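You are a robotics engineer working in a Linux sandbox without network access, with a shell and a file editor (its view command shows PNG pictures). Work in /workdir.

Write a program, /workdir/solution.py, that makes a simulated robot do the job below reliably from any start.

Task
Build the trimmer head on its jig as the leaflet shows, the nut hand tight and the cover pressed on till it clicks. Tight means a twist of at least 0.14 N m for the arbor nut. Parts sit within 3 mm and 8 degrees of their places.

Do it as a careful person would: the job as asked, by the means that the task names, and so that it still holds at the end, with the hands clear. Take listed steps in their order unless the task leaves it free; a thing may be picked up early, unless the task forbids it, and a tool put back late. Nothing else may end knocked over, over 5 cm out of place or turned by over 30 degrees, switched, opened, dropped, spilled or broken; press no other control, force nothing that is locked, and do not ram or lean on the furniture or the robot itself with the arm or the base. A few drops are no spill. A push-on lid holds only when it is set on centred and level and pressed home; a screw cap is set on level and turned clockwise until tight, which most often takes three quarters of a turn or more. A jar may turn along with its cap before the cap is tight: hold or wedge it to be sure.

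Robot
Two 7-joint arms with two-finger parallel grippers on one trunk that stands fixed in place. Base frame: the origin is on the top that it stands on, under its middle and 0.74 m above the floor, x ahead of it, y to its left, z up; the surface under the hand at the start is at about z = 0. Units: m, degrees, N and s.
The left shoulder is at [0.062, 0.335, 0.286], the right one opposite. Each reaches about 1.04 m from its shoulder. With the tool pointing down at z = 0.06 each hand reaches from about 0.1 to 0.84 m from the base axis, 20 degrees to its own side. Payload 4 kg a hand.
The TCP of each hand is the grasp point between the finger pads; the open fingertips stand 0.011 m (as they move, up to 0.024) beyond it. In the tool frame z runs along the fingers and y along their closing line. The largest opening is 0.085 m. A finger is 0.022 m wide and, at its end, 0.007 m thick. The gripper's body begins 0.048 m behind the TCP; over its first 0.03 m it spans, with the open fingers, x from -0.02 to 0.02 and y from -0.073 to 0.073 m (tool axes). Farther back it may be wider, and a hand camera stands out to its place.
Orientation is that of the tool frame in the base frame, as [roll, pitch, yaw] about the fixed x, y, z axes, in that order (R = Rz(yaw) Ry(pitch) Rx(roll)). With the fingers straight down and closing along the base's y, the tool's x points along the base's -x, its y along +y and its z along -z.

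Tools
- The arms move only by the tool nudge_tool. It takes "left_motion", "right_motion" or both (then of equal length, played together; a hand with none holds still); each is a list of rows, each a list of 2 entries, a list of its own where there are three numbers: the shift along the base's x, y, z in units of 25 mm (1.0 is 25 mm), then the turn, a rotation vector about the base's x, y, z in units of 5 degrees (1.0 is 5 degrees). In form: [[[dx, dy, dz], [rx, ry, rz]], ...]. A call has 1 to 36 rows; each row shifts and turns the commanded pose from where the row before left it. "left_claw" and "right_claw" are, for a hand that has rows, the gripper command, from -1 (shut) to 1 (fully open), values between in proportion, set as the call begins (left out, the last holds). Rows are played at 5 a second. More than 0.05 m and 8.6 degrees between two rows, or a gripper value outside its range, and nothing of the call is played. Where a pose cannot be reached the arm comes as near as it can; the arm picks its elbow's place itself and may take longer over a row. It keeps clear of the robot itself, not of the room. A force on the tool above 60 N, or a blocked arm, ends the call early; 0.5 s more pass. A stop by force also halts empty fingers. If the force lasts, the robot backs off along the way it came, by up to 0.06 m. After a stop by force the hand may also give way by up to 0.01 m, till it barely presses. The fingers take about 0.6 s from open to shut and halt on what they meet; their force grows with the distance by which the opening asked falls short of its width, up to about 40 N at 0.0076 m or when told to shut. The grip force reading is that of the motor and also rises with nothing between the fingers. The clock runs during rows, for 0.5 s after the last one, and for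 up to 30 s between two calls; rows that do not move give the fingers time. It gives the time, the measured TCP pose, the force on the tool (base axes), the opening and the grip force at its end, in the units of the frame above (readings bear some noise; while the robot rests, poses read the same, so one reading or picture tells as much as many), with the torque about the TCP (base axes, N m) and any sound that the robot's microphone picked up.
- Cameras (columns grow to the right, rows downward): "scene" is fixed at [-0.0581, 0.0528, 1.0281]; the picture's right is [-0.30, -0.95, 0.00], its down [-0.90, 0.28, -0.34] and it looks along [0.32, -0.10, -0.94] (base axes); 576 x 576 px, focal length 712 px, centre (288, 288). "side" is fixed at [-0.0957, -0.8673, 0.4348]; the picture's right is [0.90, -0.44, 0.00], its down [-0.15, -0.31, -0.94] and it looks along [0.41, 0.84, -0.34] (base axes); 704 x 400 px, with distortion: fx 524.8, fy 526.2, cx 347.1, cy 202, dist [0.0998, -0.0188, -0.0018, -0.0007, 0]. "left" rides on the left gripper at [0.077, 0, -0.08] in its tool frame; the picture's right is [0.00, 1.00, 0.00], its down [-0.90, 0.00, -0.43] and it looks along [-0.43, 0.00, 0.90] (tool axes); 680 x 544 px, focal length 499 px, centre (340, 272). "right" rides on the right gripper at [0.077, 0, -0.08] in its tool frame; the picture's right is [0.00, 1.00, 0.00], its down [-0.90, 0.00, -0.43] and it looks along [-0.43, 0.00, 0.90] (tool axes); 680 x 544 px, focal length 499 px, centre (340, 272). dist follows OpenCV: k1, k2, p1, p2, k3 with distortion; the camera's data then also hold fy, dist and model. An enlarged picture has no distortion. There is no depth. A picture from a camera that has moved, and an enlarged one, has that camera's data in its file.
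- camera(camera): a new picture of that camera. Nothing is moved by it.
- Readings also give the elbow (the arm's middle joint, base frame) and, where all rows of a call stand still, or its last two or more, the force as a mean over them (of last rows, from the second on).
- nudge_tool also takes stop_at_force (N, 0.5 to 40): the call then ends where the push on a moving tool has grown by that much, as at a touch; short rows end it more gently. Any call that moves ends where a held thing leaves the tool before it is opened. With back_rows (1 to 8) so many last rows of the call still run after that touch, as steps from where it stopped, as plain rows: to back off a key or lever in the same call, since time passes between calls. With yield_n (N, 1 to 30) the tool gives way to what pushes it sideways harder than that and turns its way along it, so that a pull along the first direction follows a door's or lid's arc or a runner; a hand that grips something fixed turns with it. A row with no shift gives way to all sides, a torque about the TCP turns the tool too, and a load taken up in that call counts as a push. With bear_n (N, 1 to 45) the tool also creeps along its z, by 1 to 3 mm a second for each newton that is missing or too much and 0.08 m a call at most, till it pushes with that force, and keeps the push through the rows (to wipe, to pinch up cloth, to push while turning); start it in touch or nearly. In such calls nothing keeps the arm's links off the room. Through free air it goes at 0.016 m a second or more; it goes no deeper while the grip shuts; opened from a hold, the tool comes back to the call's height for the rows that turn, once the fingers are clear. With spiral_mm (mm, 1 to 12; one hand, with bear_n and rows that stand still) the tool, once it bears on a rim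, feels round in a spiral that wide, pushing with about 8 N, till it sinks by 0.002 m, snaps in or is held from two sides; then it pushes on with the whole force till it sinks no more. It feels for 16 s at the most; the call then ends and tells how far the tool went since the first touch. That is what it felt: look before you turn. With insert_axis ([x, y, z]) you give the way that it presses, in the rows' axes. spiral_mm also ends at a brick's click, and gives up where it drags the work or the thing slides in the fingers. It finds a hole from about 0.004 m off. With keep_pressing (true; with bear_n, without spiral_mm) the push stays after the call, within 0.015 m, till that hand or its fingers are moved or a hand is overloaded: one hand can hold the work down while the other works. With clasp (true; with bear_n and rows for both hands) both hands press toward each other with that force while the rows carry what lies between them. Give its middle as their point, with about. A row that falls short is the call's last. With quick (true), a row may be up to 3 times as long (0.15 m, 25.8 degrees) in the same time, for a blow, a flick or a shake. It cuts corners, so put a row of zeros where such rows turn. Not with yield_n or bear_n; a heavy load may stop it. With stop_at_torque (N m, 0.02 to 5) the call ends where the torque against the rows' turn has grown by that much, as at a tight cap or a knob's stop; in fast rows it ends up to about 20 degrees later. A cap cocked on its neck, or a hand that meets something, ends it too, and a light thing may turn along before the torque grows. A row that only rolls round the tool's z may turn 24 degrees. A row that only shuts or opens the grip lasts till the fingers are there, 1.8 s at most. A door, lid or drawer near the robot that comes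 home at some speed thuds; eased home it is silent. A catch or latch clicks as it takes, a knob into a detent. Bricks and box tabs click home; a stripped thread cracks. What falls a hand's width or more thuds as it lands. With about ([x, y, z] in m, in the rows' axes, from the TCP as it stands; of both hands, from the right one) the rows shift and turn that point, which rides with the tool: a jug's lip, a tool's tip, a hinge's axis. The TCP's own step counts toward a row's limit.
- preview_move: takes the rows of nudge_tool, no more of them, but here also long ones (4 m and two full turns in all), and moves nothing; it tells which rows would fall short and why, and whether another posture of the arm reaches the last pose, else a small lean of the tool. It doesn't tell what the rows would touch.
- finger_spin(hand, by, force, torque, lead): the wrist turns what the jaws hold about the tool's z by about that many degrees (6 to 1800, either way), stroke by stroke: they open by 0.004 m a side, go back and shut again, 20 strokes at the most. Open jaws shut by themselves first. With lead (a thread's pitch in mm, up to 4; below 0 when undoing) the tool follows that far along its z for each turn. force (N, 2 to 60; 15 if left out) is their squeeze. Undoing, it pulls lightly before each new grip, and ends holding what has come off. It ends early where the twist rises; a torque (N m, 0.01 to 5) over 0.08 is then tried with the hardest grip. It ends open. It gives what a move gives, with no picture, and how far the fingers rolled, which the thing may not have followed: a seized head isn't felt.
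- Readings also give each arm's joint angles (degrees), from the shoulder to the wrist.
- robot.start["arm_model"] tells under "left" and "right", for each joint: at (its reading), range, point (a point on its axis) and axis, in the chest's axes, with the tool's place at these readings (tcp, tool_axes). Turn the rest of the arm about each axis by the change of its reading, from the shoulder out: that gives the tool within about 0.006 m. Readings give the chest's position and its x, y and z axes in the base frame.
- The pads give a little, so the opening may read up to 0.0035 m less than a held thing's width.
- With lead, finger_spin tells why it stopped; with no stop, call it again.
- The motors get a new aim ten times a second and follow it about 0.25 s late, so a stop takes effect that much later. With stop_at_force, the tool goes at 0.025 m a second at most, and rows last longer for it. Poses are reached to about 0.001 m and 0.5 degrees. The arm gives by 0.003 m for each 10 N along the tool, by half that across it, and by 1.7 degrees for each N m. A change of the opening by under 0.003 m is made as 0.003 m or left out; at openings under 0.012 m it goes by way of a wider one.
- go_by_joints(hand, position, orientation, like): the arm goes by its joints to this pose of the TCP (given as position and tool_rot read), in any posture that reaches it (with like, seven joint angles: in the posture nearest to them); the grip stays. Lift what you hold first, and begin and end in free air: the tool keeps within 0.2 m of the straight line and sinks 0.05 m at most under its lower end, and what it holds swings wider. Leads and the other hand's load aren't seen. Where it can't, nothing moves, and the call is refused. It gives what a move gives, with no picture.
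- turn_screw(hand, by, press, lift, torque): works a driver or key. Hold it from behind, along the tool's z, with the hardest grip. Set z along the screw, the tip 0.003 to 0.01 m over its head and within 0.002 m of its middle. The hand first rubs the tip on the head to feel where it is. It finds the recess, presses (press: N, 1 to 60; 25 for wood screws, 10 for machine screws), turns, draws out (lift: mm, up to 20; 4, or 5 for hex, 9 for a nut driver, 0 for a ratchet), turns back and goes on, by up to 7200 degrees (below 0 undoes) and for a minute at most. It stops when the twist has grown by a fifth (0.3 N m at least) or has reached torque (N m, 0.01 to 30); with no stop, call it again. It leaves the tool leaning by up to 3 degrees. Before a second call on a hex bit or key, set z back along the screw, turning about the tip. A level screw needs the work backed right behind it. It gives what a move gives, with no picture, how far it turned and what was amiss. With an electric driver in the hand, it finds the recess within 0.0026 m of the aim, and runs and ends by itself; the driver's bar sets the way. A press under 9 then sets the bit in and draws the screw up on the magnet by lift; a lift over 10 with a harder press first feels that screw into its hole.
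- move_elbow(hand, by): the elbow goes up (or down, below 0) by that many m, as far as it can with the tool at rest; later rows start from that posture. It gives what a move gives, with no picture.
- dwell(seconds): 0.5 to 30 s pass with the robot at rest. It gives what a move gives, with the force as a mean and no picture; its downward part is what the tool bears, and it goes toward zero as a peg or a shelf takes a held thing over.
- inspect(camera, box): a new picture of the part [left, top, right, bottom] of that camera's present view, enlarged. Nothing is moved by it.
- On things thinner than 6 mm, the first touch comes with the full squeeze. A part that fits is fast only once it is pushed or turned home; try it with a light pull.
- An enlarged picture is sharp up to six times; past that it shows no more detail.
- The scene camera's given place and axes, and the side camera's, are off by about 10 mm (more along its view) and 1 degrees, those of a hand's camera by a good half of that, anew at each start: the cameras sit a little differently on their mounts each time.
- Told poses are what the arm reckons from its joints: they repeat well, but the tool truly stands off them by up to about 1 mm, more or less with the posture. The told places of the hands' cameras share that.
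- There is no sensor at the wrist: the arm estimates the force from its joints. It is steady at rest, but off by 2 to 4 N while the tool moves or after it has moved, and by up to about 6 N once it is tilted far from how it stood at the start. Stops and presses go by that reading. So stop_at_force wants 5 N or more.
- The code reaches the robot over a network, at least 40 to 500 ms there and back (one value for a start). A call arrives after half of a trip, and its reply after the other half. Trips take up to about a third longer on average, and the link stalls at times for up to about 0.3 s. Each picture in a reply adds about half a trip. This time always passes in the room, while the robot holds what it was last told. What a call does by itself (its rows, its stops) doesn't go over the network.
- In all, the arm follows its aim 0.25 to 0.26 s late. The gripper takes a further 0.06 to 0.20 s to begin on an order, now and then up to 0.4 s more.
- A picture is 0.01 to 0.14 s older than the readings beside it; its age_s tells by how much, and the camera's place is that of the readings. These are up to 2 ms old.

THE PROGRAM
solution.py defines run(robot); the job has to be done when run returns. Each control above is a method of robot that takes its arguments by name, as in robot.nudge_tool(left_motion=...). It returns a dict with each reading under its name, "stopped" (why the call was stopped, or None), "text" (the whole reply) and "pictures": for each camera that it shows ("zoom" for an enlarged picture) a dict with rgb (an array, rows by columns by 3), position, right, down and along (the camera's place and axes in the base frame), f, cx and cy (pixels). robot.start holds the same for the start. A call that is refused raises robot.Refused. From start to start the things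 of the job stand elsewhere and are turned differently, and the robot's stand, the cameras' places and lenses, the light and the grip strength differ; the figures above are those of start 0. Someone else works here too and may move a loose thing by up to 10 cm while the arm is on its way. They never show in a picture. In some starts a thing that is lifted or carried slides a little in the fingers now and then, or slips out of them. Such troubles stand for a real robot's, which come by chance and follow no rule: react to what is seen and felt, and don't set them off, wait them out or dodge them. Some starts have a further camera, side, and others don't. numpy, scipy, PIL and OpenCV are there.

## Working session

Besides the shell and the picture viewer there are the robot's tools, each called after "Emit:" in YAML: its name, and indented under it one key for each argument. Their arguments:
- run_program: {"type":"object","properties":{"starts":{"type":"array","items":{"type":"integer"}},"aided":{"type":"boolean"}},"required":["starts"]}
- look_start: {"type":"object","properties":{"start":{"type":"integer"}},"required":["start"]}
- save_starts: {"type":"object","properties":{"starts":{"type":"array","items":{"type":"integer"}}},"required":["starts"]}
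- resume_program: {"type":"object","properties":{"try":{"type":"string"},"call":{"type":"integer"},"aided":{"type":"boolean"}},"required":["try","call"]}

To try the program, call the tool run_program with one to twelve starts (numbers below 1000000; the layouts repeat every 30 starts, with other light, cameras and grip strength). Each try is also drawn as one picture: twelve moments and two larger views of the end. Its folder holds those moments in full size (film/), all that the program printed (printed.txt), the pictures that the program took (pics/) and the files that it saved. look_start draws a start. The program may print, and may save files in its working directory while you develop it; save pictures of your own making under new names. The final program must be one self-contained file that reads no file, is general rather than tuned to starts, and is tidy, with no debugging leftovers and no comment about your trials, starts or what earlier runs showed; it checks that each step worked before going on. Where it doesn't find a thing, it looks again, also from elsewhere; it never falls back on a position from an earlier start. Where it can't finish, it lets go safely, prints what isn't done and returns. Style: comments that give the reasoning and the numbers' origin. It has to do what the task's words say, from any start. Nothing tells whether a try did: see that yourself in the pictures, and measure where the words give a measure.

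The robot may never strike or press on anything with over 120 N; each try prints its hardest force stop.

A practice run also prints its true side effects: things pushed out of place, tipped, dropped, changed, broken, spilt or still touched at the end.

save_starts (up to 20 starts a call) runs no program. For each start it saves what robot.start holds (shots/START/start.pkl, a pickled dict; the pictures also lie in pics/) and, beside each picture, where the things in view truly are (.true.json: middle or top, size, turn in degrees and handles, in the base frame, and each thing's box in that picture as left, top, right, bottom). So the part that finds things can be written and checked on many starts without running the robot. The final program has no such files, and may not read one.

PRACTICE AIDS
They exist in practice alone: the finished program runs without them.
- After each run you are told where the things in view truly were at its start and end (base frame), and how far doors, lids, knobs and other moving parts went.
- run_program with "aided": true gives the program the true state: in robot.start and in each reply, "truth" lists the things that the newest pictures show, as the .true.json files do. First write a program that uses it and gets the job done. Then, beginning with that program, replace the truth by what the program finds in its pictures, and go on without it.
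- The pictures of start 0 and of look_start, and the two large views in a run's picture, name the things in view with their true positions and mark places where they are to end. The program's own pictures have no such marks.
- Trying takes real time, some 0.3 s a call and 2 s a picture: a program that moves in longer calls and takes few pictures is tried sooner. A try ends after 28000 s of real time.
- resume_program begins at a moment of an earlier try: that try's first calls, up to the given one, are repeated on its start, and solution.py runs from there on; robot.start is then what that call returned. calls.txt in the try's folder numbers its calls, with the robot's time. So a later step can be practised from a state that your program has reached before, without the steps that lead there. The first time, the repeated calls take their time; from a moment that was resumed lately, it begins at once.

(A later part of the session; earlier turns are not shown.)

View /workdir/pics/m0.png

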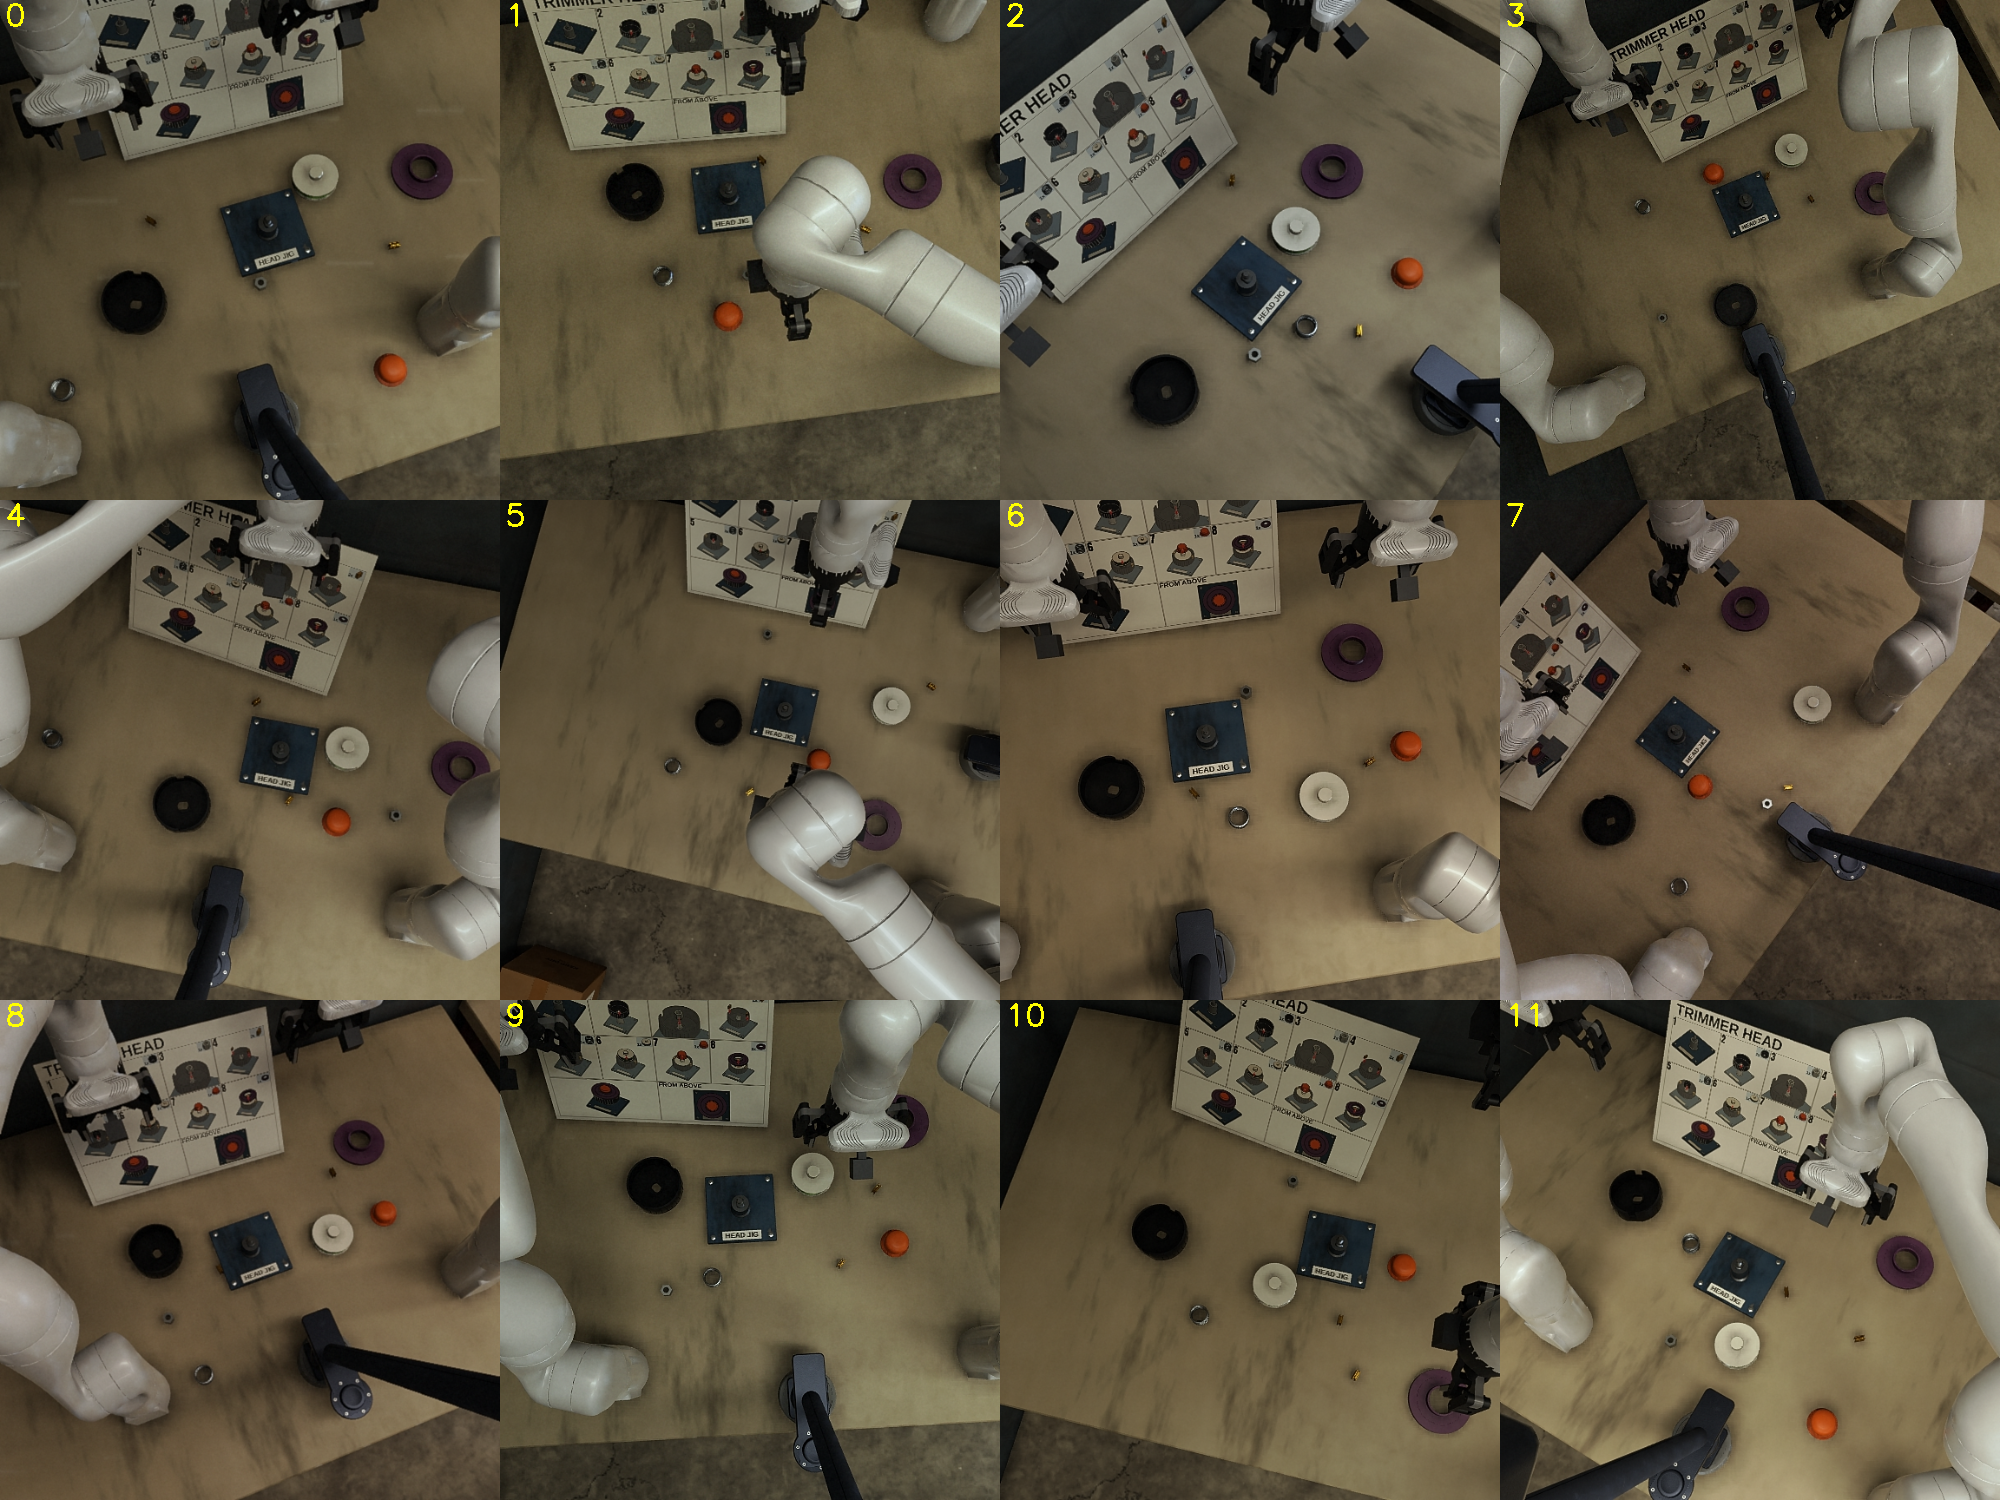

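View /workdir/pics/m1.png

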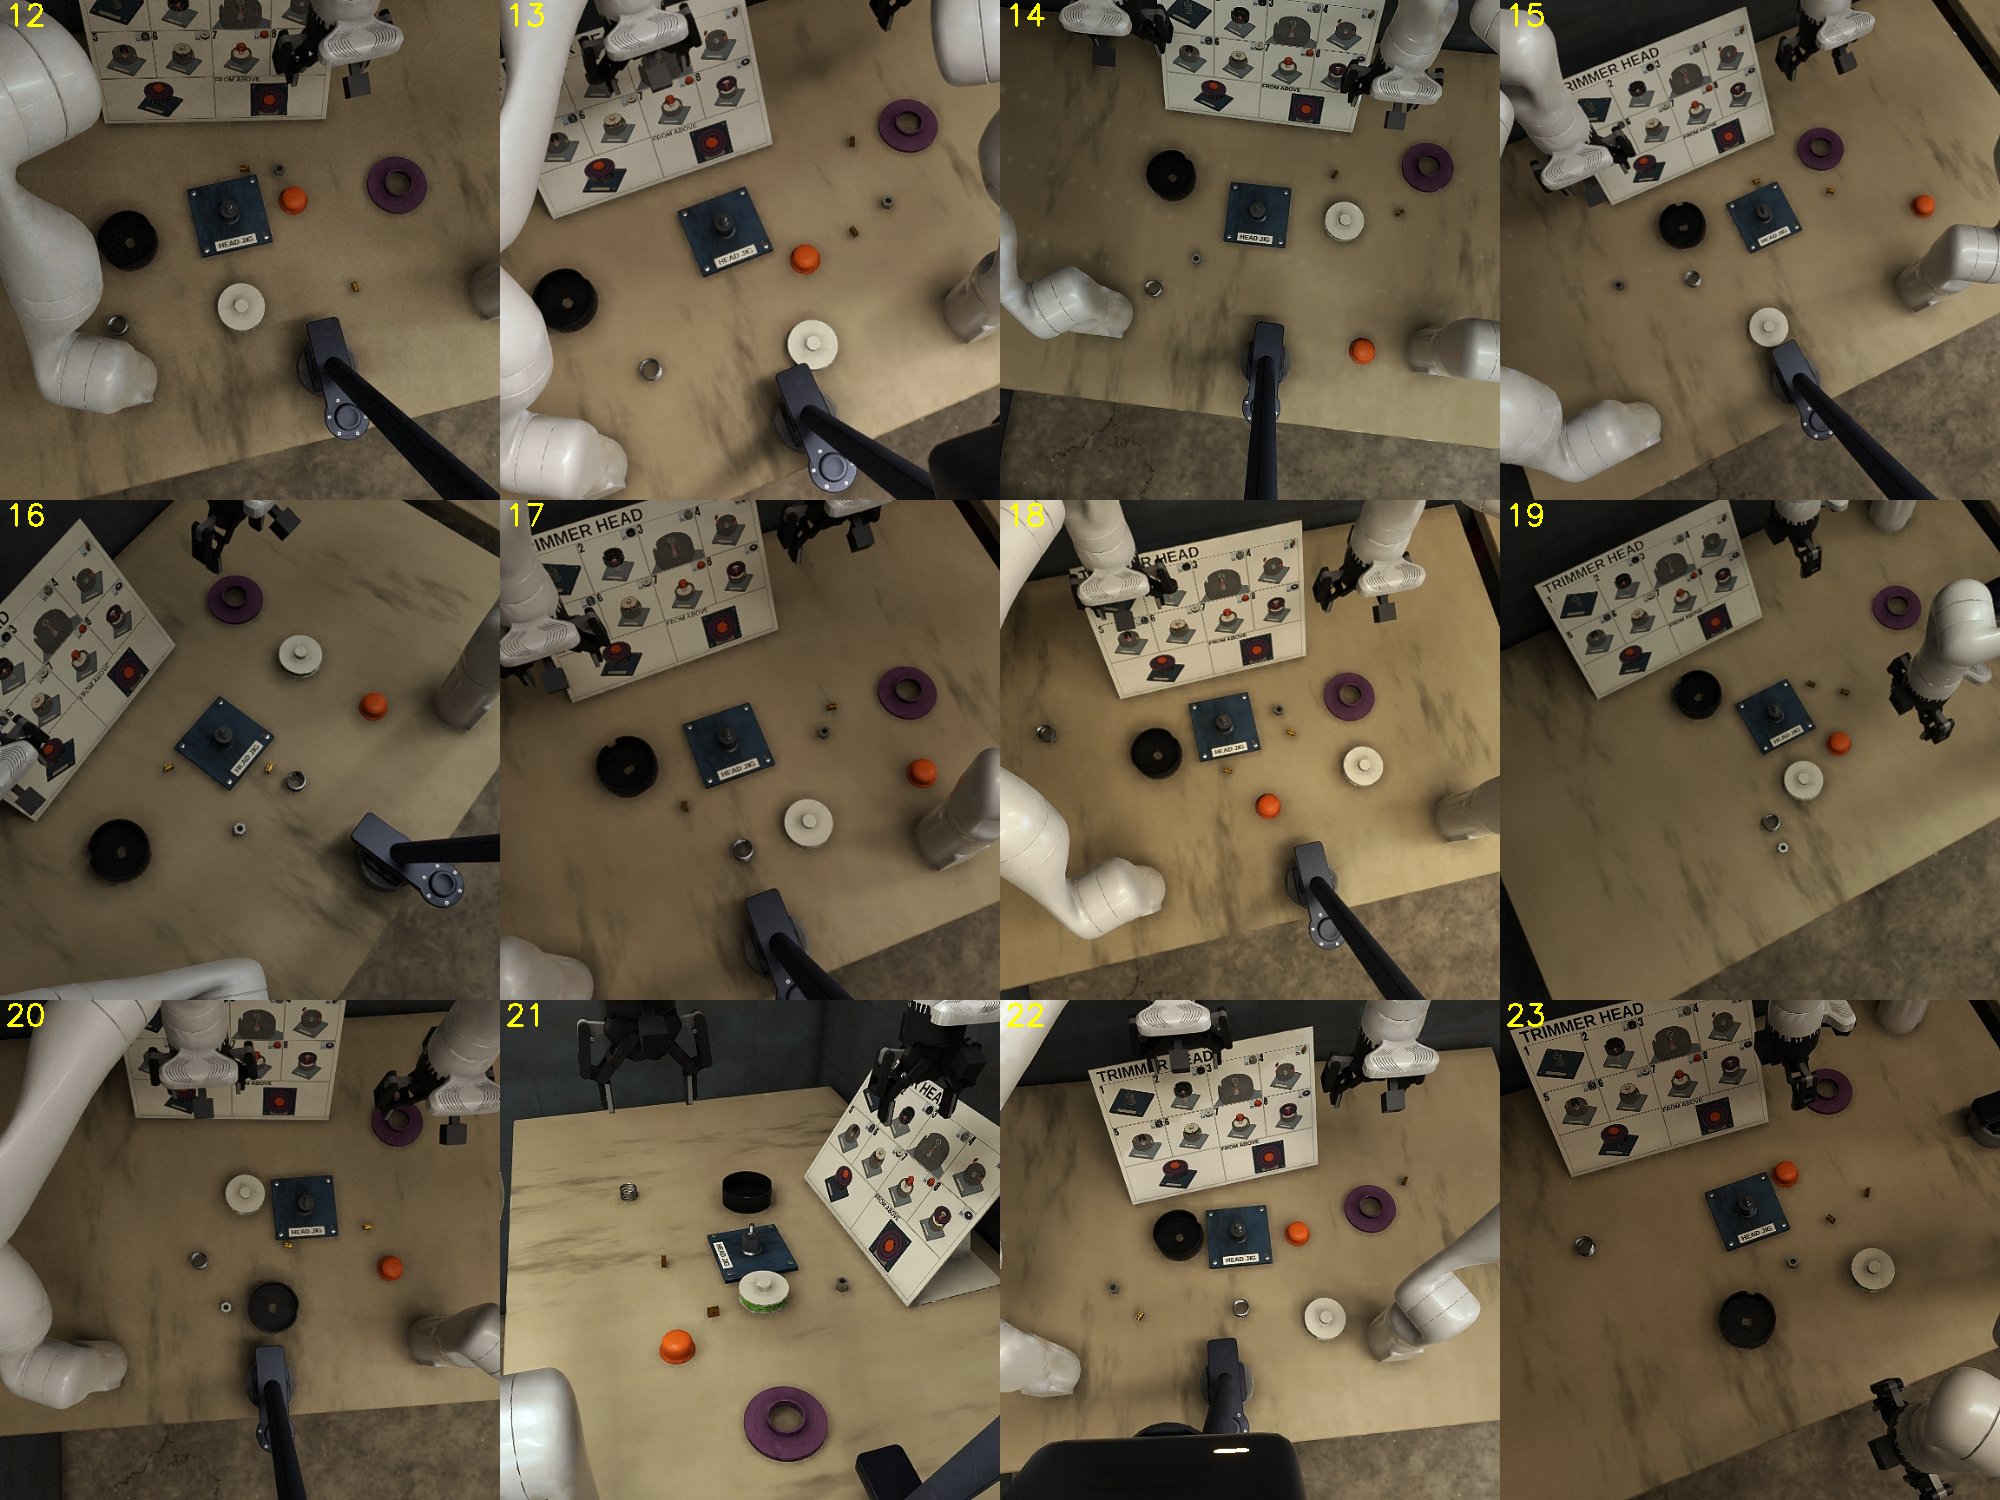

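View /workdir/pics/m2.png

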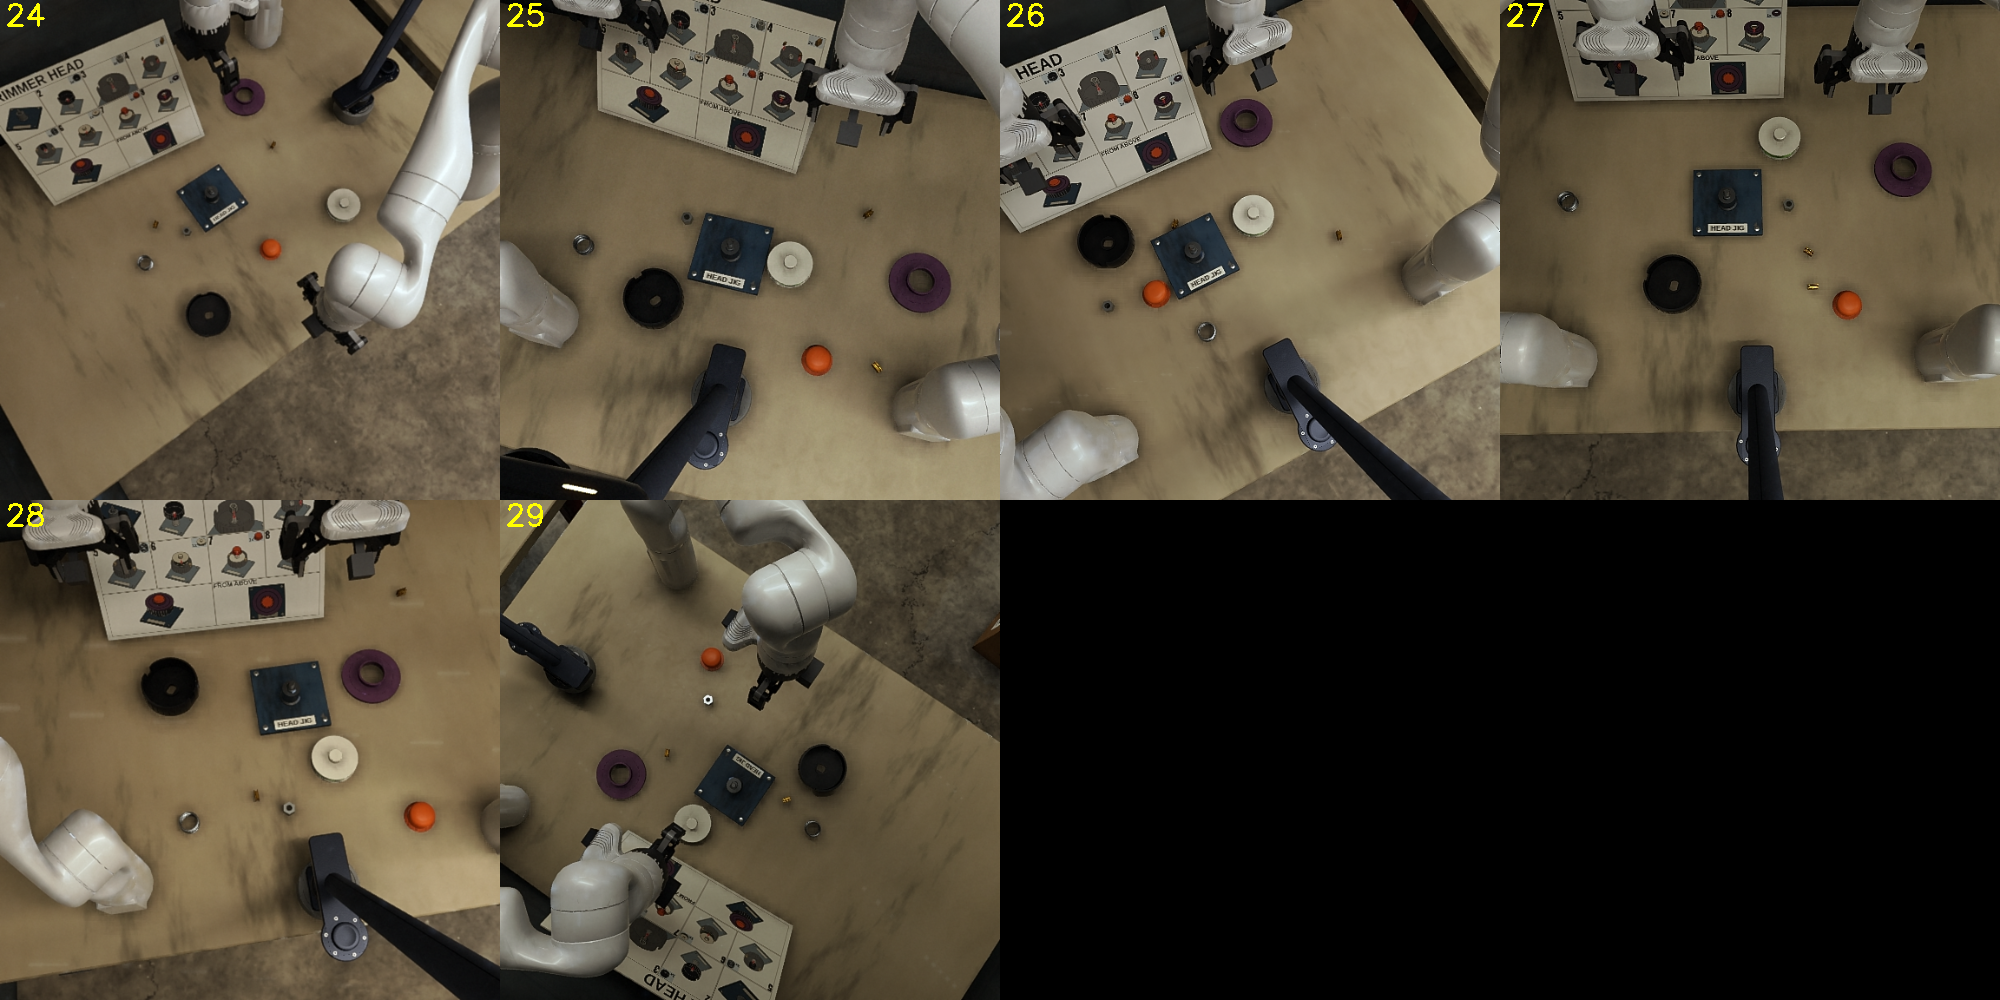

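```bash
cd /workdir && python3 - <<'E'
import json,glob
import numpy as np
allt={}
for s in range(30):
    T={}
    for f in glob.glob(f'shots/{s}/pics/*.true.json'):
        for t in json.load(open(f))['things']:
            T[(t['name'],tuple(t['centre']))]=t
    allt[s]=list(T.values())
    print(s,len(T),' '.join(f"{k[0].split()[-1][:4]}({k[1][0]:.2f},{k[1][1]:.2f})" for k in sorted(T)))
from collections import Counter
c=Counter((t['name'],tuple(t['size']),t['tilt'],tuple(t['foot_top_z'])) for s in allt for t in allt[s])
for k in sorted(c): print(k,c[k])
json.dump(allt,open('truth30.json','w'))
E
```

```text
0 9 nut(0.22,-0.06) knob(0.02,-0.22) cove(0.33,-0.41) hous(0.25,0.15) spri(0.14,0.29) leaf(0.61,-0.11) eyel(0.21,-0.30) eyel(0.38,0.09) spoo(0.38,-0.21)
1 9 nut(0.53,0.15) knob(0.58,0.22) cove(0.20,0.01) hous(0.72,-0.03) spri(0.69,0.13) leaf(0.63,-0.23) eyel(0.30,0.09) eyel(0.48,-0.07) spoo(0.39,0.15)
2 9 nut(0.27,0.13) knob(0.16,-0.14) cove(0.38,-0.22) hous(0.34,0.26) spri(0.24,0.04) leaf(0.66,0.05) eyel(0.17,-0.01) eyel(0.50,-0.09) spoo(0.35,-0.08)
3 9 nut(0.17,0.19) knob(0.46,-0.06) cove(0.25,-0.41) hous(0.13,0.02) spri(0.45,0.14) leaf(0.65,-0.15) eyel(0.30,-0.25) eyel(0.40,-0.18) spoo(0.44,-0.26)
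4 9 nut(0.23,-0.28) knob(0.20,-0.18) cove(0.34,-0.39) hous(0.17,0.11) spri(0.25,0.38) leaf(0.57,0.07) eyel(0.22,-0.08) eyel(0.40,0.01) spoo(0.34,-0.17)
5 9 nut(0.53,-0.17) knob(0.35,0.08) cove(0.20,0.20) hous(0.59,0.05) spri(0.67,0.17) leaf(0.52,-0.33) eyel(0.14,-0.13) eyel(0.49,0.19) spoo(0.22,-0.07)
6 9 nut(0.43,-0.13) knob(0.30,-0.39) cove(0.48,-0.33) hous(0.29,0.12) spri(0.21,-0.09) leaf(0.67,-0.00) eyel(0.27,-0.02) eyel(0.28,-0.32) spoo(0.23,-0.23)
7 9 nut(0.11,-0.00) knob(0.25,0.06) cove(0.43,-0.33) hous(0.35,0.23) spri(0.15,0.24) leaf(0.62,0.12) eyel(0.10,-0.06) eyel(0.44,-0.14) spoo(0.17,-0.24)
8 9 nut(0.18,0.25) knob(0.23,-0.24) cove(0.41,-0.26) hous(0.32,0.23) spri(0.05,0.22) leaf(0.55,0.11) eyel(0.24,0.12) eyel(0.36,-0.18) spoo(0.23,-0.12)
9 9 nut(0.20,0.25) knob(0.27,-0.19) cove(0.52,-0.23) hous(0.41,0.26) spri(0.22,0.16) leaf(0.64,0.24) eyel(0.24,-0.08) eyel(0.38,-0.16) spoo(0.41,-0.04)
10 9 nut(0.66,-0.12) knob(0.42,0.00) cove(0.32,0.23) hous(0.89,0.04) spri(0.78,0.18) leaf(0.72,-0.29) eyel(0.47,0.22) eyel(0.52,0.13) spoo(0.65,0.09)
11 9 nut(0.13,0.14) knob(0.13,-0.17) cove(0.48,-0.17) hous(0.35,0.36) spri(0.31,0.21) leaf(0.59,0.21) eyel(0.30,-0.16) eyel(0.32,0.00) spoo(0.18,0.03)
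12 9 nut(0.37,-0.01) knob(0.31,-0.02) cove(0.29,-0.22) hous(0.30,0.29) spri(0.15,0.33) leaf(0.59,0.06) eyel(0.12,-0.09) eyel(0.39,0.05) spoo(0.14,0.12)
13 9 nut(0.29,-0.29) knob(0.25,-0.11) cove(0.42,-0.40) hous(0.33,0.30) spri(0.17,0.20) leaf(0.58,0.06) eyel(0.27,-0.21) eyel(0.43,-0.28) spoo(0.11,-0.06)
14 9 nut(0.19,0.17) knob(0.04,-0.19) cove(0.45,-0.31) hous(0.37,0.24) spri(0.12,0.25) leaf(0.62,0.07) eyel(0.34,-0.25) eyel(0.41,-0.11) spoo(0.31,-0.13)
15 9 nut(0.35,0.26) knob(0.22,-0.44) cove(0.45,-0.30) hous(0.41,0.08) spri(0.29,0.10) leaf(0.63,-0.01) eyel(0.34,-0.27) eyel(0.44,-0.12) spoo(0.12,0.00)
16 9 nut(0.23,0.11) knob(0.18,-0.23) cove(0.53,-0.25) hous(0.37,0.27) spri(0.21,-0.02) leaf(0.64,0.12) eyel(0.26,-0.01) eyel(0.40,0.10) spoo(0.35,-0.22)
17 9 nut(0.31,-0.22) knob(0.18,-0.35) cove(0.34,-0.40) hous(0.37,0.13) spri(0.16,-0.01) leaf(0.64,-0.01) eyel(0.27,0.06) eyel(0.36,-0.26) spoo(0.17,-0.13)
18 9 nut(0.36,-0.02) knob(0.17,0.05) cove(0.36,-0.18) hous(0.32,0.25) spri(0.42,0.47) leaf(0.57,0.10) eyel(0.26,0.11) eyel(0.31,-0.04) spoo(0.20,-0.17)
19 9 nut(0.68,0.26) knob(0.46,0.12) cove(0.17,-0.11) hous(0.68,-0.13) spri(0.67,0.20) leaf(0.67,-0.33) eyel(0.39,0.02) eyel(0.44,-0.03) spoo(0.57,0.15)
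20 9 nut(0.16,0.08) knob(0.21,-0.27) cove(0.53,-0.32) hous(0.15,-0.02) spri(0.26,0.13) leaf(0.66,0.03) eyel(0.28,-0.06) eyel(0.30,-0.23) spoo(0.39,0.02)
21 9 nut(0.42,-0.13) knob(0.36,0.17) cove(0.20,0.06) hous(0.72,-0.05) spri(0.79,0.18) leaf(0.56,-0.29) eyel(0.42,0.10) eyel(0.56,0.15) spoo(0.44,0.01)
22 9 nut(0.22,0.21) knob(0.30,-0.18) cove(0.34,-0.34) hous(0.32,0.07) spri(0.15,-0.04) leaf(0.53,-0.02) eyel(0.15,0.16) eyel(0.40,-0.43) spoo(0.11,-0.20)
23 9 nut(0.51,0.13) knob(0.45,-0.05) cove(0.29,-0.20) hous(0.63,0.20) spri(0.87,-0.04) leaf(0.64,-0.28) eyel(0.31,0.04) eyel(0.40,0.07) spoo(0.37,0.20)
24 9 nut(0.55,0.03) knob(0.41,0.19) cove(0.21,-0.19) hous(0.62,0.23) spri(0.68,0.04) leaf(0.56,-0.28) eyel(0.24,-0.03) eyel(0.60,-0.03) spoo(0.20,0.20)
25 9 nut(0.30,0.15) knob(0.10,-0.14) cove(0.28,-0.30) hous(0.14,0.16) spri(0.20,0.32) leaf(0.56,0.17) eyel(0.11,-0.25) eyel(0.39,-0.18) spoo(0.26,-0.06)
26 9 nut(0.29,0.24) knob(0.27,0.15) cove(0.52,-0.17) hous(0.41,0.19) spri(0.16,0.09) leaf(0.60,0.13) eyel(0.21,-0.22) eyel(0.38,0.06) spoo(0.32,-0.09)
27 9 nut(0.35,-0.07) knob(0.15,-0.17) cove(0.42,-0.29) hous(0.19,0.15) spri(0.36,0.35) leaf(0.67,0.15) eyel(0.19,-0.11) eyel(0.26,-0.10) spoo(0.48,-0.05)
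28 9 nut(0.14,0.04) knob(0.10,-0.18) cove(0.38,-0.16) hous(0.40,0.22) spri(0.14,0.21) leaf(0.62,0.11) eyel(0.18,0.09) eyel(0.55,-0.26) spoo(0.22,-0.06)
29 9 nut(0.29,0.12) knob(0.24,0.20) cove(0.23,-0.13) hous(0.59,0.14) spri(0.65,0.01) leaf(0.53,-0.30) eyel(0.28,-0.03) eyel(0.56,0.03) spoo(0.42,-0.12)
('arbor nut', (0.019, 0.022, 0.016), 0, (0.0, 0.016)) 30
('bump knob', (0.053, 0.053, 0.028), 0, (0.0, 0.028)) 30
('head cover', (0.11, 0.11, 0.019), 0, (0.0, 0.019)) 30
('head housing', (0.099, 0.104, 0.036), 0, (0.0, 0.036)) 30
('head spring', (0.034, 0.034, 0.024), 0, (0.0, 0.024)) 30
('leaflet', (0.42, 0.193, 0.265), 0, (0.0, 0.265)) 30
('line eyelet', (0.007, 0.018, 0.016), 0, (0.0, 0.016)) 60
('wound spool', (0.08, 0.08, 0.035), 0, (0.0, 0.035)) 30
```

```bash
mkdir -p /workdir/dev && cd /workdir && cat > dev/base0.py <<'E'
import numpy as np, cv2, pickle, os, time
from scipy.spatial.transform import Rotation as Rot
def down(yaw,tilt=0):
    # yaw 0: camera on the -x side, looking toward +x ; tilt>0 looks more level
    return Rot.from_euler('z',yaw,degrees=True)*Rot.from_euler('y',-tilt,degrees=True)*Rot.from_euler('xyz',[180,0,180],degrees=True)
class Arm:
    def __init__(s,robot,name):
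        s.r=robot; s.n=name; s.last=robot.start
        s.p=np.array(robot.start[name+'_position']); s.R=Rot.from_euler('xyz',robot.start[name+'_tool_rot'],degrees=True)
    def sync(s):
        s.p=np.array(s.last[s.n+'_position']); s.R=Rot.from_euler('xyz',s.last[s.n+'_tool_rot'],degrees=True)
    def go(s,p=None,R=None,claw=None,step=0.04,dstep=8,**kw):
        p=s.p if p is None else np.array(p,float); R=s.R if R is None else R
        d=p-s.p; rv=(R*s.R.inv()).as_rotvec(degrees=True)
        n=int(max(1,np.ceil(np.linalg.norm(d)/step),np.ceil(np.linalg.norm(rv)/dstep)))
        if claw is not None: n=max(n,3); kw[s.n+'_claw']=claw
        row=[list(d/n/0.025),list(rv/n/5)]
        while n>0:
            m=min(n,36); n-=m
            s.last=s.r.nudge_tool(**{s.n+'_motion':[row]*m},**kw)
            if s.last['stopped']: break
        s.p=p; s.R=R
        l=s.last
        print(s.n,'->',np.round(p,4),'at',l[s.n+'_position'],l[s.n+'_tool_rot'],'F',l[s.n+'_contact_force'],'w',l[s.n+'_grip_width'],l['stopped'],'t',l['time_s'])
        if l['stopped']: s.sync()
        return l
    def look(s,target,yaw,tilt,dist):
        R=down(yaw,tilt)
        al=R.apply([-0.43,0,0.903]); cam=np.array(target)-al*dist
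        return s.go(cam-R.apply([0.077,0,-0.08]),R)
def proj(pic,P):
    d=np.array(P,float)-pic['position']
    z=d@pic['along']
    return np.stack([pic['cx']+pic['f']*(d@pic['right'])/z,pic['cy']+pic['f']*(d@pic['down'])/z],-1)
E
cat > dev/e1.py <<'E'
def run(robot):
    print(os.getcwd(), os.path.exists('/workdir/dev'))
    L=Arm(robot,'left');R=Arm(robot,'right')
    print(robot.start.get('truth'))
    L.go([0.35,0.35,0.36])
    r=R.look([0.6,-0.108,0.14],0,20,0.48)
    print(r['text']); print(list(r), list(r['pictures']))
    r=robot.camera(camera='right'); print(r['text']); print(list(r))
    for box in ([100,50,360,260],[320,50,580,260],[100,220,360,430],[320,220,580,430]):
        r=robot.inspect(camera='right',box=box)
    print(r['text']); print({k:(v if k!='rgb' else v.shape) for k,v in r['pictures']['zoom'].items()})
    r=robot.inspect(camera='right',box=[300,200,400,230])
    print({k:(v if k!='rgb' else v.shape) for k,v in r['pictures']['zoom'].items()})
    r=robot.inspect(camera='right',box=[0,0,680,544])
    print({k:(v if k!='rgb' else v.shape) for k,v in r['pictures']['zoom'].items()})
    r=robot.inspect(camera='scene',box=[0,0,576,576])
    print({k:(v if k!='rgb' else v.shape) for k,v in r['pictures']['zoom'].items()})
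    r=robot.inspect(camera='scene',box=[0,0,288,288])
    print({k:(v if k!='rgb' else v.shape) for k,v in r['pictures']['zoom'].items()})
E
cat dev/base0.py dev/e1.py > solution.py
```

```text
(no output)
```

Emit:
run_program:
  starts: [0]
  aided: true

```text
start 0: the program ran to its end; ended at 7 s after 11 calls; force stops 0; side effects: none; picture: runs/003_start0/film.png
truly, at the start (base frame, m): head housing middle [0.246, 0.149, 0.018], turned 158.0 degrees; line eyelet middle [0.215, -0.301, 0.008], turned 174.0 degrees; line eyelet middle [0.383, 0.088, 0.008], turned 132.0 degrees; head spring middle [0.143, 0.293, 0.012], turned -135.0 degrees; wound spool middle [0.376, -0.212, 0.018], turned 178.0 degrees; bump knob middle [0.018, -0.218, 0.014], turned 175.0 degrees; arbor nut middle [0.217, -0.06, 0.008], turned -58.0 degrees; head cover middle [0.334, -0.405, 0.01], turned -83.0 degrees; leaflet middle [0.606, -0.108, 0.133], turned -91.0 degrees
truly, at the end (base frame, m): head housing middle [0.246, 0.149, 0.018], turned 158.0 degrees; line eyelet middle [0.215, -0.301, 0.008], turned 174.0 degrees; line eyelet middle [0.383, 0.088, 0.008], turned 132.0 degrees; head spring middle [0.143, 0.293, 0.012], turned -135.0 degrees; wound spool middle [0.376, -0.212, 0.018], turned 178.0 degrees; bump knob middle [0.018, -0.218, 0.014], turned 175.0 degrees; arbor nut middle [0.217, -0.06, 0.008], turned -58.0 degrees; head cover middle [0.334, -0.405, 0.01], turned -83.0 degrees; leaflet middle [0.606, -0.108, 0.133], turned -91.0 degrees
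: [-0.01, 0.03, 0.0]
left_grip_width: 0.0853
left_grip_force: 0.0
left_joint angles: [61.1, -8.6, 56.9, 101.0, 7.3, 83.9, 174.9]
left_elbow: [0.0389, 0.385, 0.7029]
right_position: [0.3572, -0.1078, 0.4283]
right_tool_rot: [179.9, 20.0, 179.7]
right_contact_force: [-0.2, 1.6, -0.6]
right_wrist_torque: [-0.15, 0.0, -0.04]
right_grip_width: 0.0853
right_grip_force: 0.0
right_joint angles: [-22.7, -3.9, -65.1, 89.0, 10.1, 78.0, 136.1]
right_elbow: [0.024, -0.3251, 0.7051]
right joints allow a turn about the tool's z of: [360.0, -40.0]
chest position: [0.0, -0.0, 0.2858]
chest axes: [[1.0, 0.0, 0.0], [0.0, 1.0, 0.0], [0.0, 0.0, 1.0]]
['stopped', 'text', 'time_s', 'left_position', 'left_tool_rot', 'left_contact_force', 'left_wrist_torque', 'left_grip_width', 'left_grip_force', 'left_joint angles', 'left_elbow', 'right_position', 'right_tool_rot', 'right_contact_force', 'right_wrist_torque', 'right_grip_width', 'right_grip_force', 'right_joint angles', 'right_elbow', "right joints allow a turn about the tool's z of", 'chest position', 'chest axes', 'truth', 'pictures'] []
taken
['stopped', 'text', 'taken', 'truth', 'pictures']
2.59 times; it has an f, cx and cy of its own
{'position': array([ 0.2579, -0.1092,  0.4754]), 'right': array([0.0022, 1.    , 0.0025]), 'down': array([ 0.7029, -0.0033,  0.7113]), 'along': array([ 7.113e-01,  2.000e-04, -7.029e-01]), 'f': 1292.3, 'cx': 55.0, 'cy': 134.7, 'age_s': 0.033, 'rgb': (544, 680, 3)}
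{'position': array([ 0.2579, -0.1092,  0.4754]), 'right': array([0.0022, 1.    , 0.0025]), 'down': array([ 0.703 , -0.0033,  0.7112]), 'along': array([ 7.112e-01,  1.000e-04, -7.030e-01]), 'f': 3392.2, 'cx': 272.0, 'cy': 659.6, 'age_s': 0.023, 'rgb': (544, 680, 3)}
{'position': array([ 0.2579, -0.1092,  0.4754]), 'right': array([0.0022, 1.    , 0.0025]), 'down': array([ 0.703 , -0.0033,  0.7112]), 'along': array([ 7.112e-01,  1.000e-04, -7.030e-01]), 'f': 498.8, 'cx': 340.0, 'cy': 272.0, 'age_s': 0.037, 'rgb': (544, 680, 3)}
{'position': array([-0.0581,  0.0528,  1.0281]), 'right': array([-0.3004, -0.9538,  0.    ]), 'down': array([-0.8973,  0.2826, -0.3391]), 'along': array([ 0.3234, -0.1019, -0.9407]), 'f': 711.9, 'cx': 288.0, 'cy': 288.0, 'age_s': 0.089, 'rgb': (576, 576, 3)}
{'position': array([-0.0581,  0.0528,  1.0281]), 'right': array([-0.3004, -0.9538,  0.    ]), 'down': array([-0.8973,  0.2826, -0.3391]), 'along': array([ 0.3234, -0.1019, -0.9407]), 'f': 1423.8, 'cx': 576.0, 'cy': 576.0, 'age_s': 0.079, 'rgb': (576, 576, 3)}
```

```bash
cd /workdir && head -c 2500 runs/003_start0/printed.txt; ls -R runs/003_start0; cat runs/003_start0/calls.txt | cut -c1-200; cd runs/003_start0/pics; python3 -c "
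import cv2,glob,numpy as np
f=sorted(glob.glob('*zoom*.png'));print(f)
I=[cv2.imread(x) for x in f[:4]]
m=np.vstack([np.hstack(I[:2]),np.hstack(I[2:4])])[::-1,::-1]
cv2.imwrite('/workdir/pics/a.png',m)
"
```

```text
/workdir/runs/003_start0 True
[{'name': 'head housing', 'centre': [0.246, 0.149, 0.018], 'size': [0.099, 0.104, 0.036], 'yaw': 158.0, 'tilt': 0, 'foot_top_z': [0.0, 0.036]}, {'name': 'line eyelet', 'centre': [0.215, -0.301, 0.008], 'size': [0.007, 0.018, 0.016], 'yaw': 174.0, 'tilt': 0, 'foot_top_z': [0.0, 0.016]}, {'name': 'line eyelet', 'centre': [0.383, 0.088, 0.008], 'size': [0.007, 0.018, 0.016], 'yaw': 132.0, 'tilt': 0, 'foot_top_z': [0.0, 0.016]}, {'name': 'head spring', 'centre': [0.143, 0.293, 0.012], 'size': [0.034, 0.034, 0.024], 'yaw': -135.0, 'tilt': 0, 'foot_top_z': [0.0, 0.024]}, {'name': 'wound spool', 'centre': [0.376, -0.212, 0.018], 'size': [0.08, 0.08, 0.035], 'yaw': 178.0, 'tilt': 0, 'foot_top_z': [0.0, 0.035]}, {'name': 'bump knob', 'centre': [0.018, -0.218, 0.014], 'size': [0.053, 0.053, 0.028], 'yaw': 175.0, 'tilt': 0, 'foot_top_z': [0.0, 0.028]}, {'name': 'arbor nut', 'centre': [0.217, -0.06, 0.008], 'size': [0.019, 0.022, 0.016], 'yaw': -58.0, 'tilt': 0, 'foot_top_z': [0.0, 0.016]}, {'name': 'head cover', 'centre': [0.334, -0.405, 0.01], 'size': [0.11, 0.11, 0.019], 'yaw': -83.0, 'tilt': 0, 'foot_top_z': [0.0, 0.019]}, {'name': 'leaflet', 'centre': [0.606, -0.108, 0.133], 'size': [0.42, 0.193, 0.265], 'yaw': -91.0, 'tilt': 0, 'foot_top_z': [0.0, 0.265]}]
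left -> [0.35 0.35 0.36] at [0.3498, 0.3495, 0.3601] [-180.0, -0.1, 179.8] F [0.1, -0.5, -0.4] w 0.0853 None t 3.7
right -> [ 0.3575 -0.108   0.4279] at [0.3572, -0.1078, 0.4283] [179.9, 20.0, 179.7] F [-0.2, 1.6, -0.6] w 0.0853 None t 5.2
time_s: 5.2
left_position: [0.3497, 0.3497, 0.36]
left_tool_rot: [-180.0, 0.0, 179.9]
left_contact_force: [0.0, -0.3, -0.4]
left_wrist_torque: [-0.01, 0.03, 0.0]
left_grip_width: 0.0853
left_grip_force: 0.0
left_joint angles: [61.1, -8.6, 56.9, 101.0, 7.3, 83.9, 174.9]
left_elbow: [0.0389, 0.385, 0.7029]
right_position: [0.3572, -0.1078, 0.4283]
right_tool_rot: [179.9, 20.0, 179.7]
right_contact_force: [-0.2, 1.6, -0.6]
right_wrist_torque: [-0.15, 0.0, -0.04]
right_grip_width: 0.0853
right_grip_force: 0.0
right_joint angles: [-22.7, -3.9, -65.1, 89.0, 10.1, 78.0, 136.1]
right_elbow: [0.024, -0.3251, 0.7051]
right joints allow a turn about the tool's z of: [360.0, -40.0]
chest position: [0.0, -0.0, 0.2858]
chest axes: [[1.0, 0.0, 0.0], [0.0, 1.0, 0.0], [0.0, 0.0, 1.0]]
['stopped', 'text', 'time_s', 'left_position', 'left_tool_rot', 'left_contact_force', 'left_wrist_torque', 'left_grip_width', 'left_grip_force', 'left_joint angles', 'left_elbow', runs/003_start0:
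calls.txt
film
film.png
pics
printed.txt
solution.py

runs/003_start0/film:
00_0s.png
01_0s.png
02_0s.png
03_5s.png
04_5s.png
05_5s.png
06_5s.png
07_5s.png
08_5s.png
09_7s.png
10_7s.png
11_7s.png

runs/003_start0/pics:
000_left.json
000_left.png
000_right.json
000_right.png
000_scene.json
000_scene.png
000_side.json
000_side.png
004_right.json
004_right.png
005_zoom.json
005_zoom.png
006_zoom.json
006_zoom.png
007_zoom.json
007_zoom.png
008_zoom.json
008_zoom.png
009_zoom.json
009_zoom.png
010_zoom.json
010_zoom.png
011_zoom.json
011_zoom.png
012_zoom.json
012_zoom.png
1 3.7 s nudge_tool
2 5.2 s nudge_tool
3 5.3 s camera
4 5.5 s inspect
5 5.7 s inspect
6 5.9 s inspect
7 6.1 s inspect
8 6.2 s inspect
9 6.4 s inspect
10 6.6 s inspect
11 6.8 s inspect
['005_zoom.png', '006_zoom.png', '007_zoom.png', '008_zoom.png', '009_zoom.png', '010_zoom.png', '011_zoom.png', '012_zoom.png']
```

View /workdir/pics/a.png

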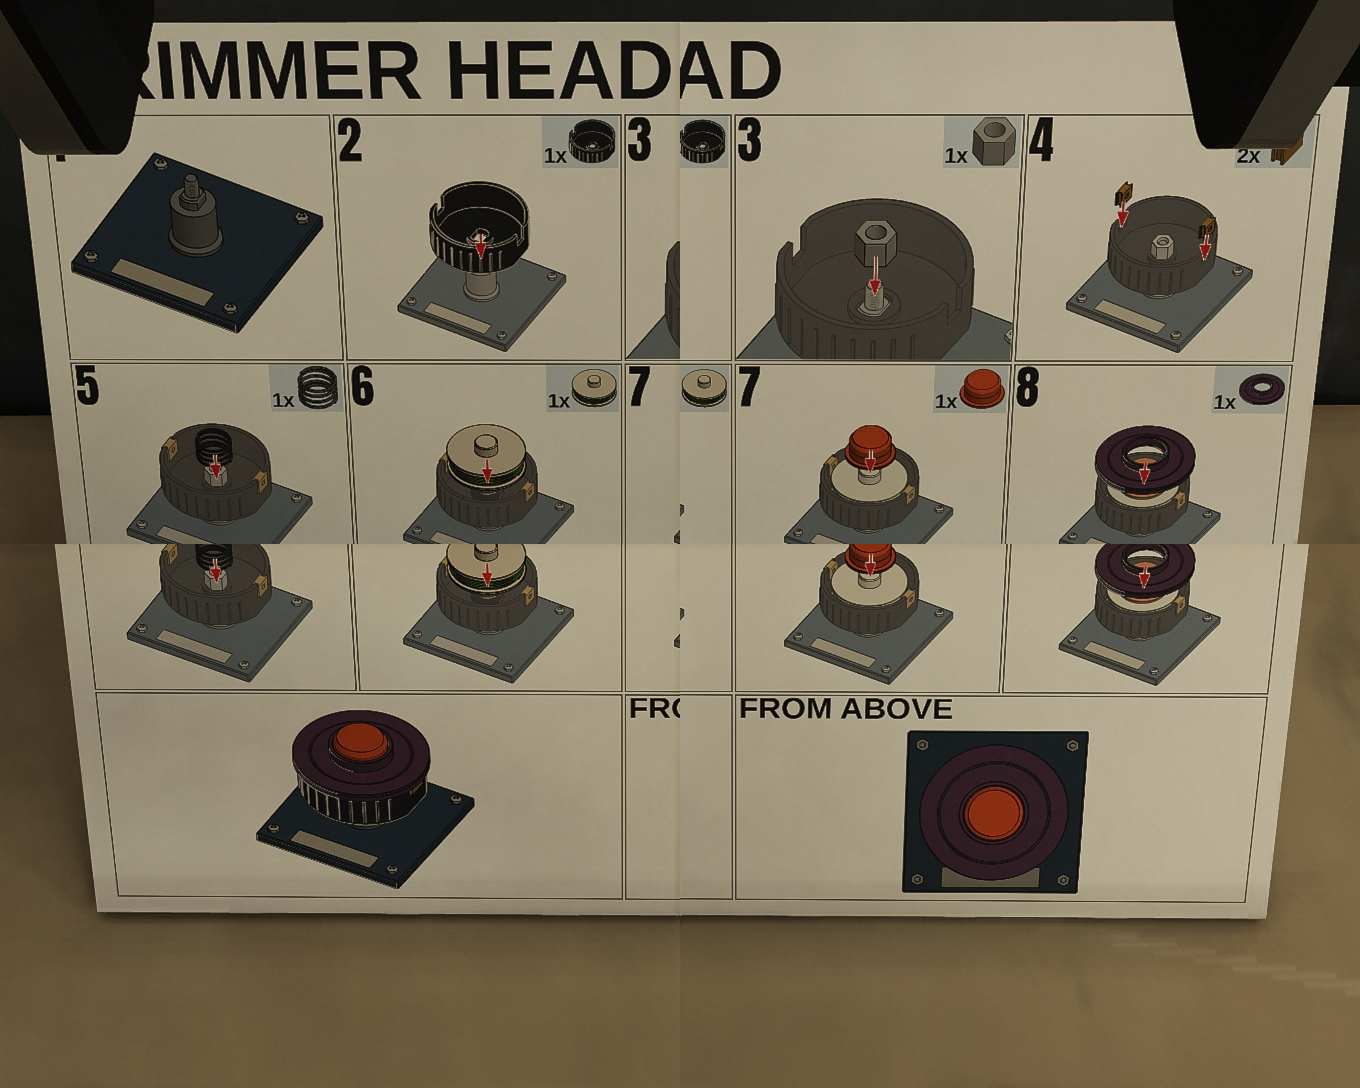

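```bash
cd /workdir && cat > dev/e2.py <<'E'
def zoom(robot,A,P,half,name):
    pic=robot.camera(camera=A.n)['pictures'][A.n]
    u=proj(pic,P); z=(np.array(P)-pic['position'])@pic['along']; h=half/z*pic['f']
    box=[int(max(0,u[0]-h*1.25)),int(max(0,u[1]-h)),int(min(680,u[0]+h*1.25)),int(min(544,u[1]+h))]
    zp=robot.inspect(camera=A.n,box=box)['pictures']['zoom']
    pickle.dump((pic,zp),open(name+'.pkl','wb'))
    cv2.imwrite(name+'.png',zp['rgb'][:,:,::-1])
def run(robot):
    L=Arm(robot,'left');R=Arm(robot,'right')
    R.go([0.35,-0.35,0.36])
    J=[0.307,-0.1,0.035]
    for name,P,half,views in [('hous',[0.246,0.149,0.018],0.06,[(0,-25.5,0.2),(-60,0,0.2),(-110,25,0.25)]),
                      ('eye',[0.383,0.088,0.008],0.016,[(-48,-25.5,0.17),(-48,30,0.2),(-138,30,0.22),(-93,0,0.17)]),
                      ('jig',J,0.04,[(-90,-25.5,0.2),(-90,0,0.2),(-90,40,0.25)]),
                      ('spring',[0.143,0.293,0.012],0.025,[(-180,-10,0.2),(-180,30,0.22)])]:
        for i,v in enumerate(views):
            L.look(P,*v); zoom(robot,L,P,half,f'{name}{i}')
        L.go(L.p+[0,0,0.1])
    L.go([0.35,0.35,0.3],down(-90))
    for name,P,half,views in [('spool',[0.376,-0.212,0.018],0.05,[(0,-25.5,0.2),(60,40,0.25)]),
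                      ('cover',[0.334,-0.405,0.01],0.06,[(90,-25.5,0.2),(90,40,0.27)]),
                      ('jigb',J,0.04,[(20,20,0.2)]),
                      ('nut',[0.217,-0.06,0.008],0.018,[(90,-25.5,0.17),(90,35,0.22)]),
                      ('knob',[0.018,-0.218,0.014],0.035,[(200,20,0.3)])]:
        for i,v in enumerate(views):
            R.look(P,*v); zoom(robot,R,P,half,f'{name}{i}')
        R.go(R.p+[0,0,0.1])
E
cat dev/base0.py dev/e2.py > solution.py
cat > dev/mont.py <<'E'
import sys,cv2,numpy as np,os
# usage: mont.py out cols width gamma files...
out,cols,w,g=sys.argv[1],int(sys.argv[2]),int(sys.argv[3]),float(sys.argv[4])
I=[]
for f in sys.argv[5:]:
    im=cv2.imread(f); h=int(w*0.8); s=min(w/im.shape[1],h/im.shape[0])
    im=cv2.resize(im,None,fx=s,fy=s,interpolation=cv2.INTER_AREA); im=(255*(im/255.)**g).astype(np.uint8)
    c=np.zeros((h,w,3),np.uint8); c[:im.shape[0],:im.shape[1]]=im[:h,:w]
    cv2.putText(c,'/'.join(f.split('/')[-2:])[:-4][-30:],(4,16),0,0.5,(0,255,255),1); I.append(c)
while len(I)%cols: I.append(np.zeros_like(I[0]))
cv2.imwrite('/workdir/pics/'+out+'.png',np.vstack([np.hstack(I[i:i+cols]) for i in range(0,len(I),cols)]))
E
```

```text
(no output)
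```

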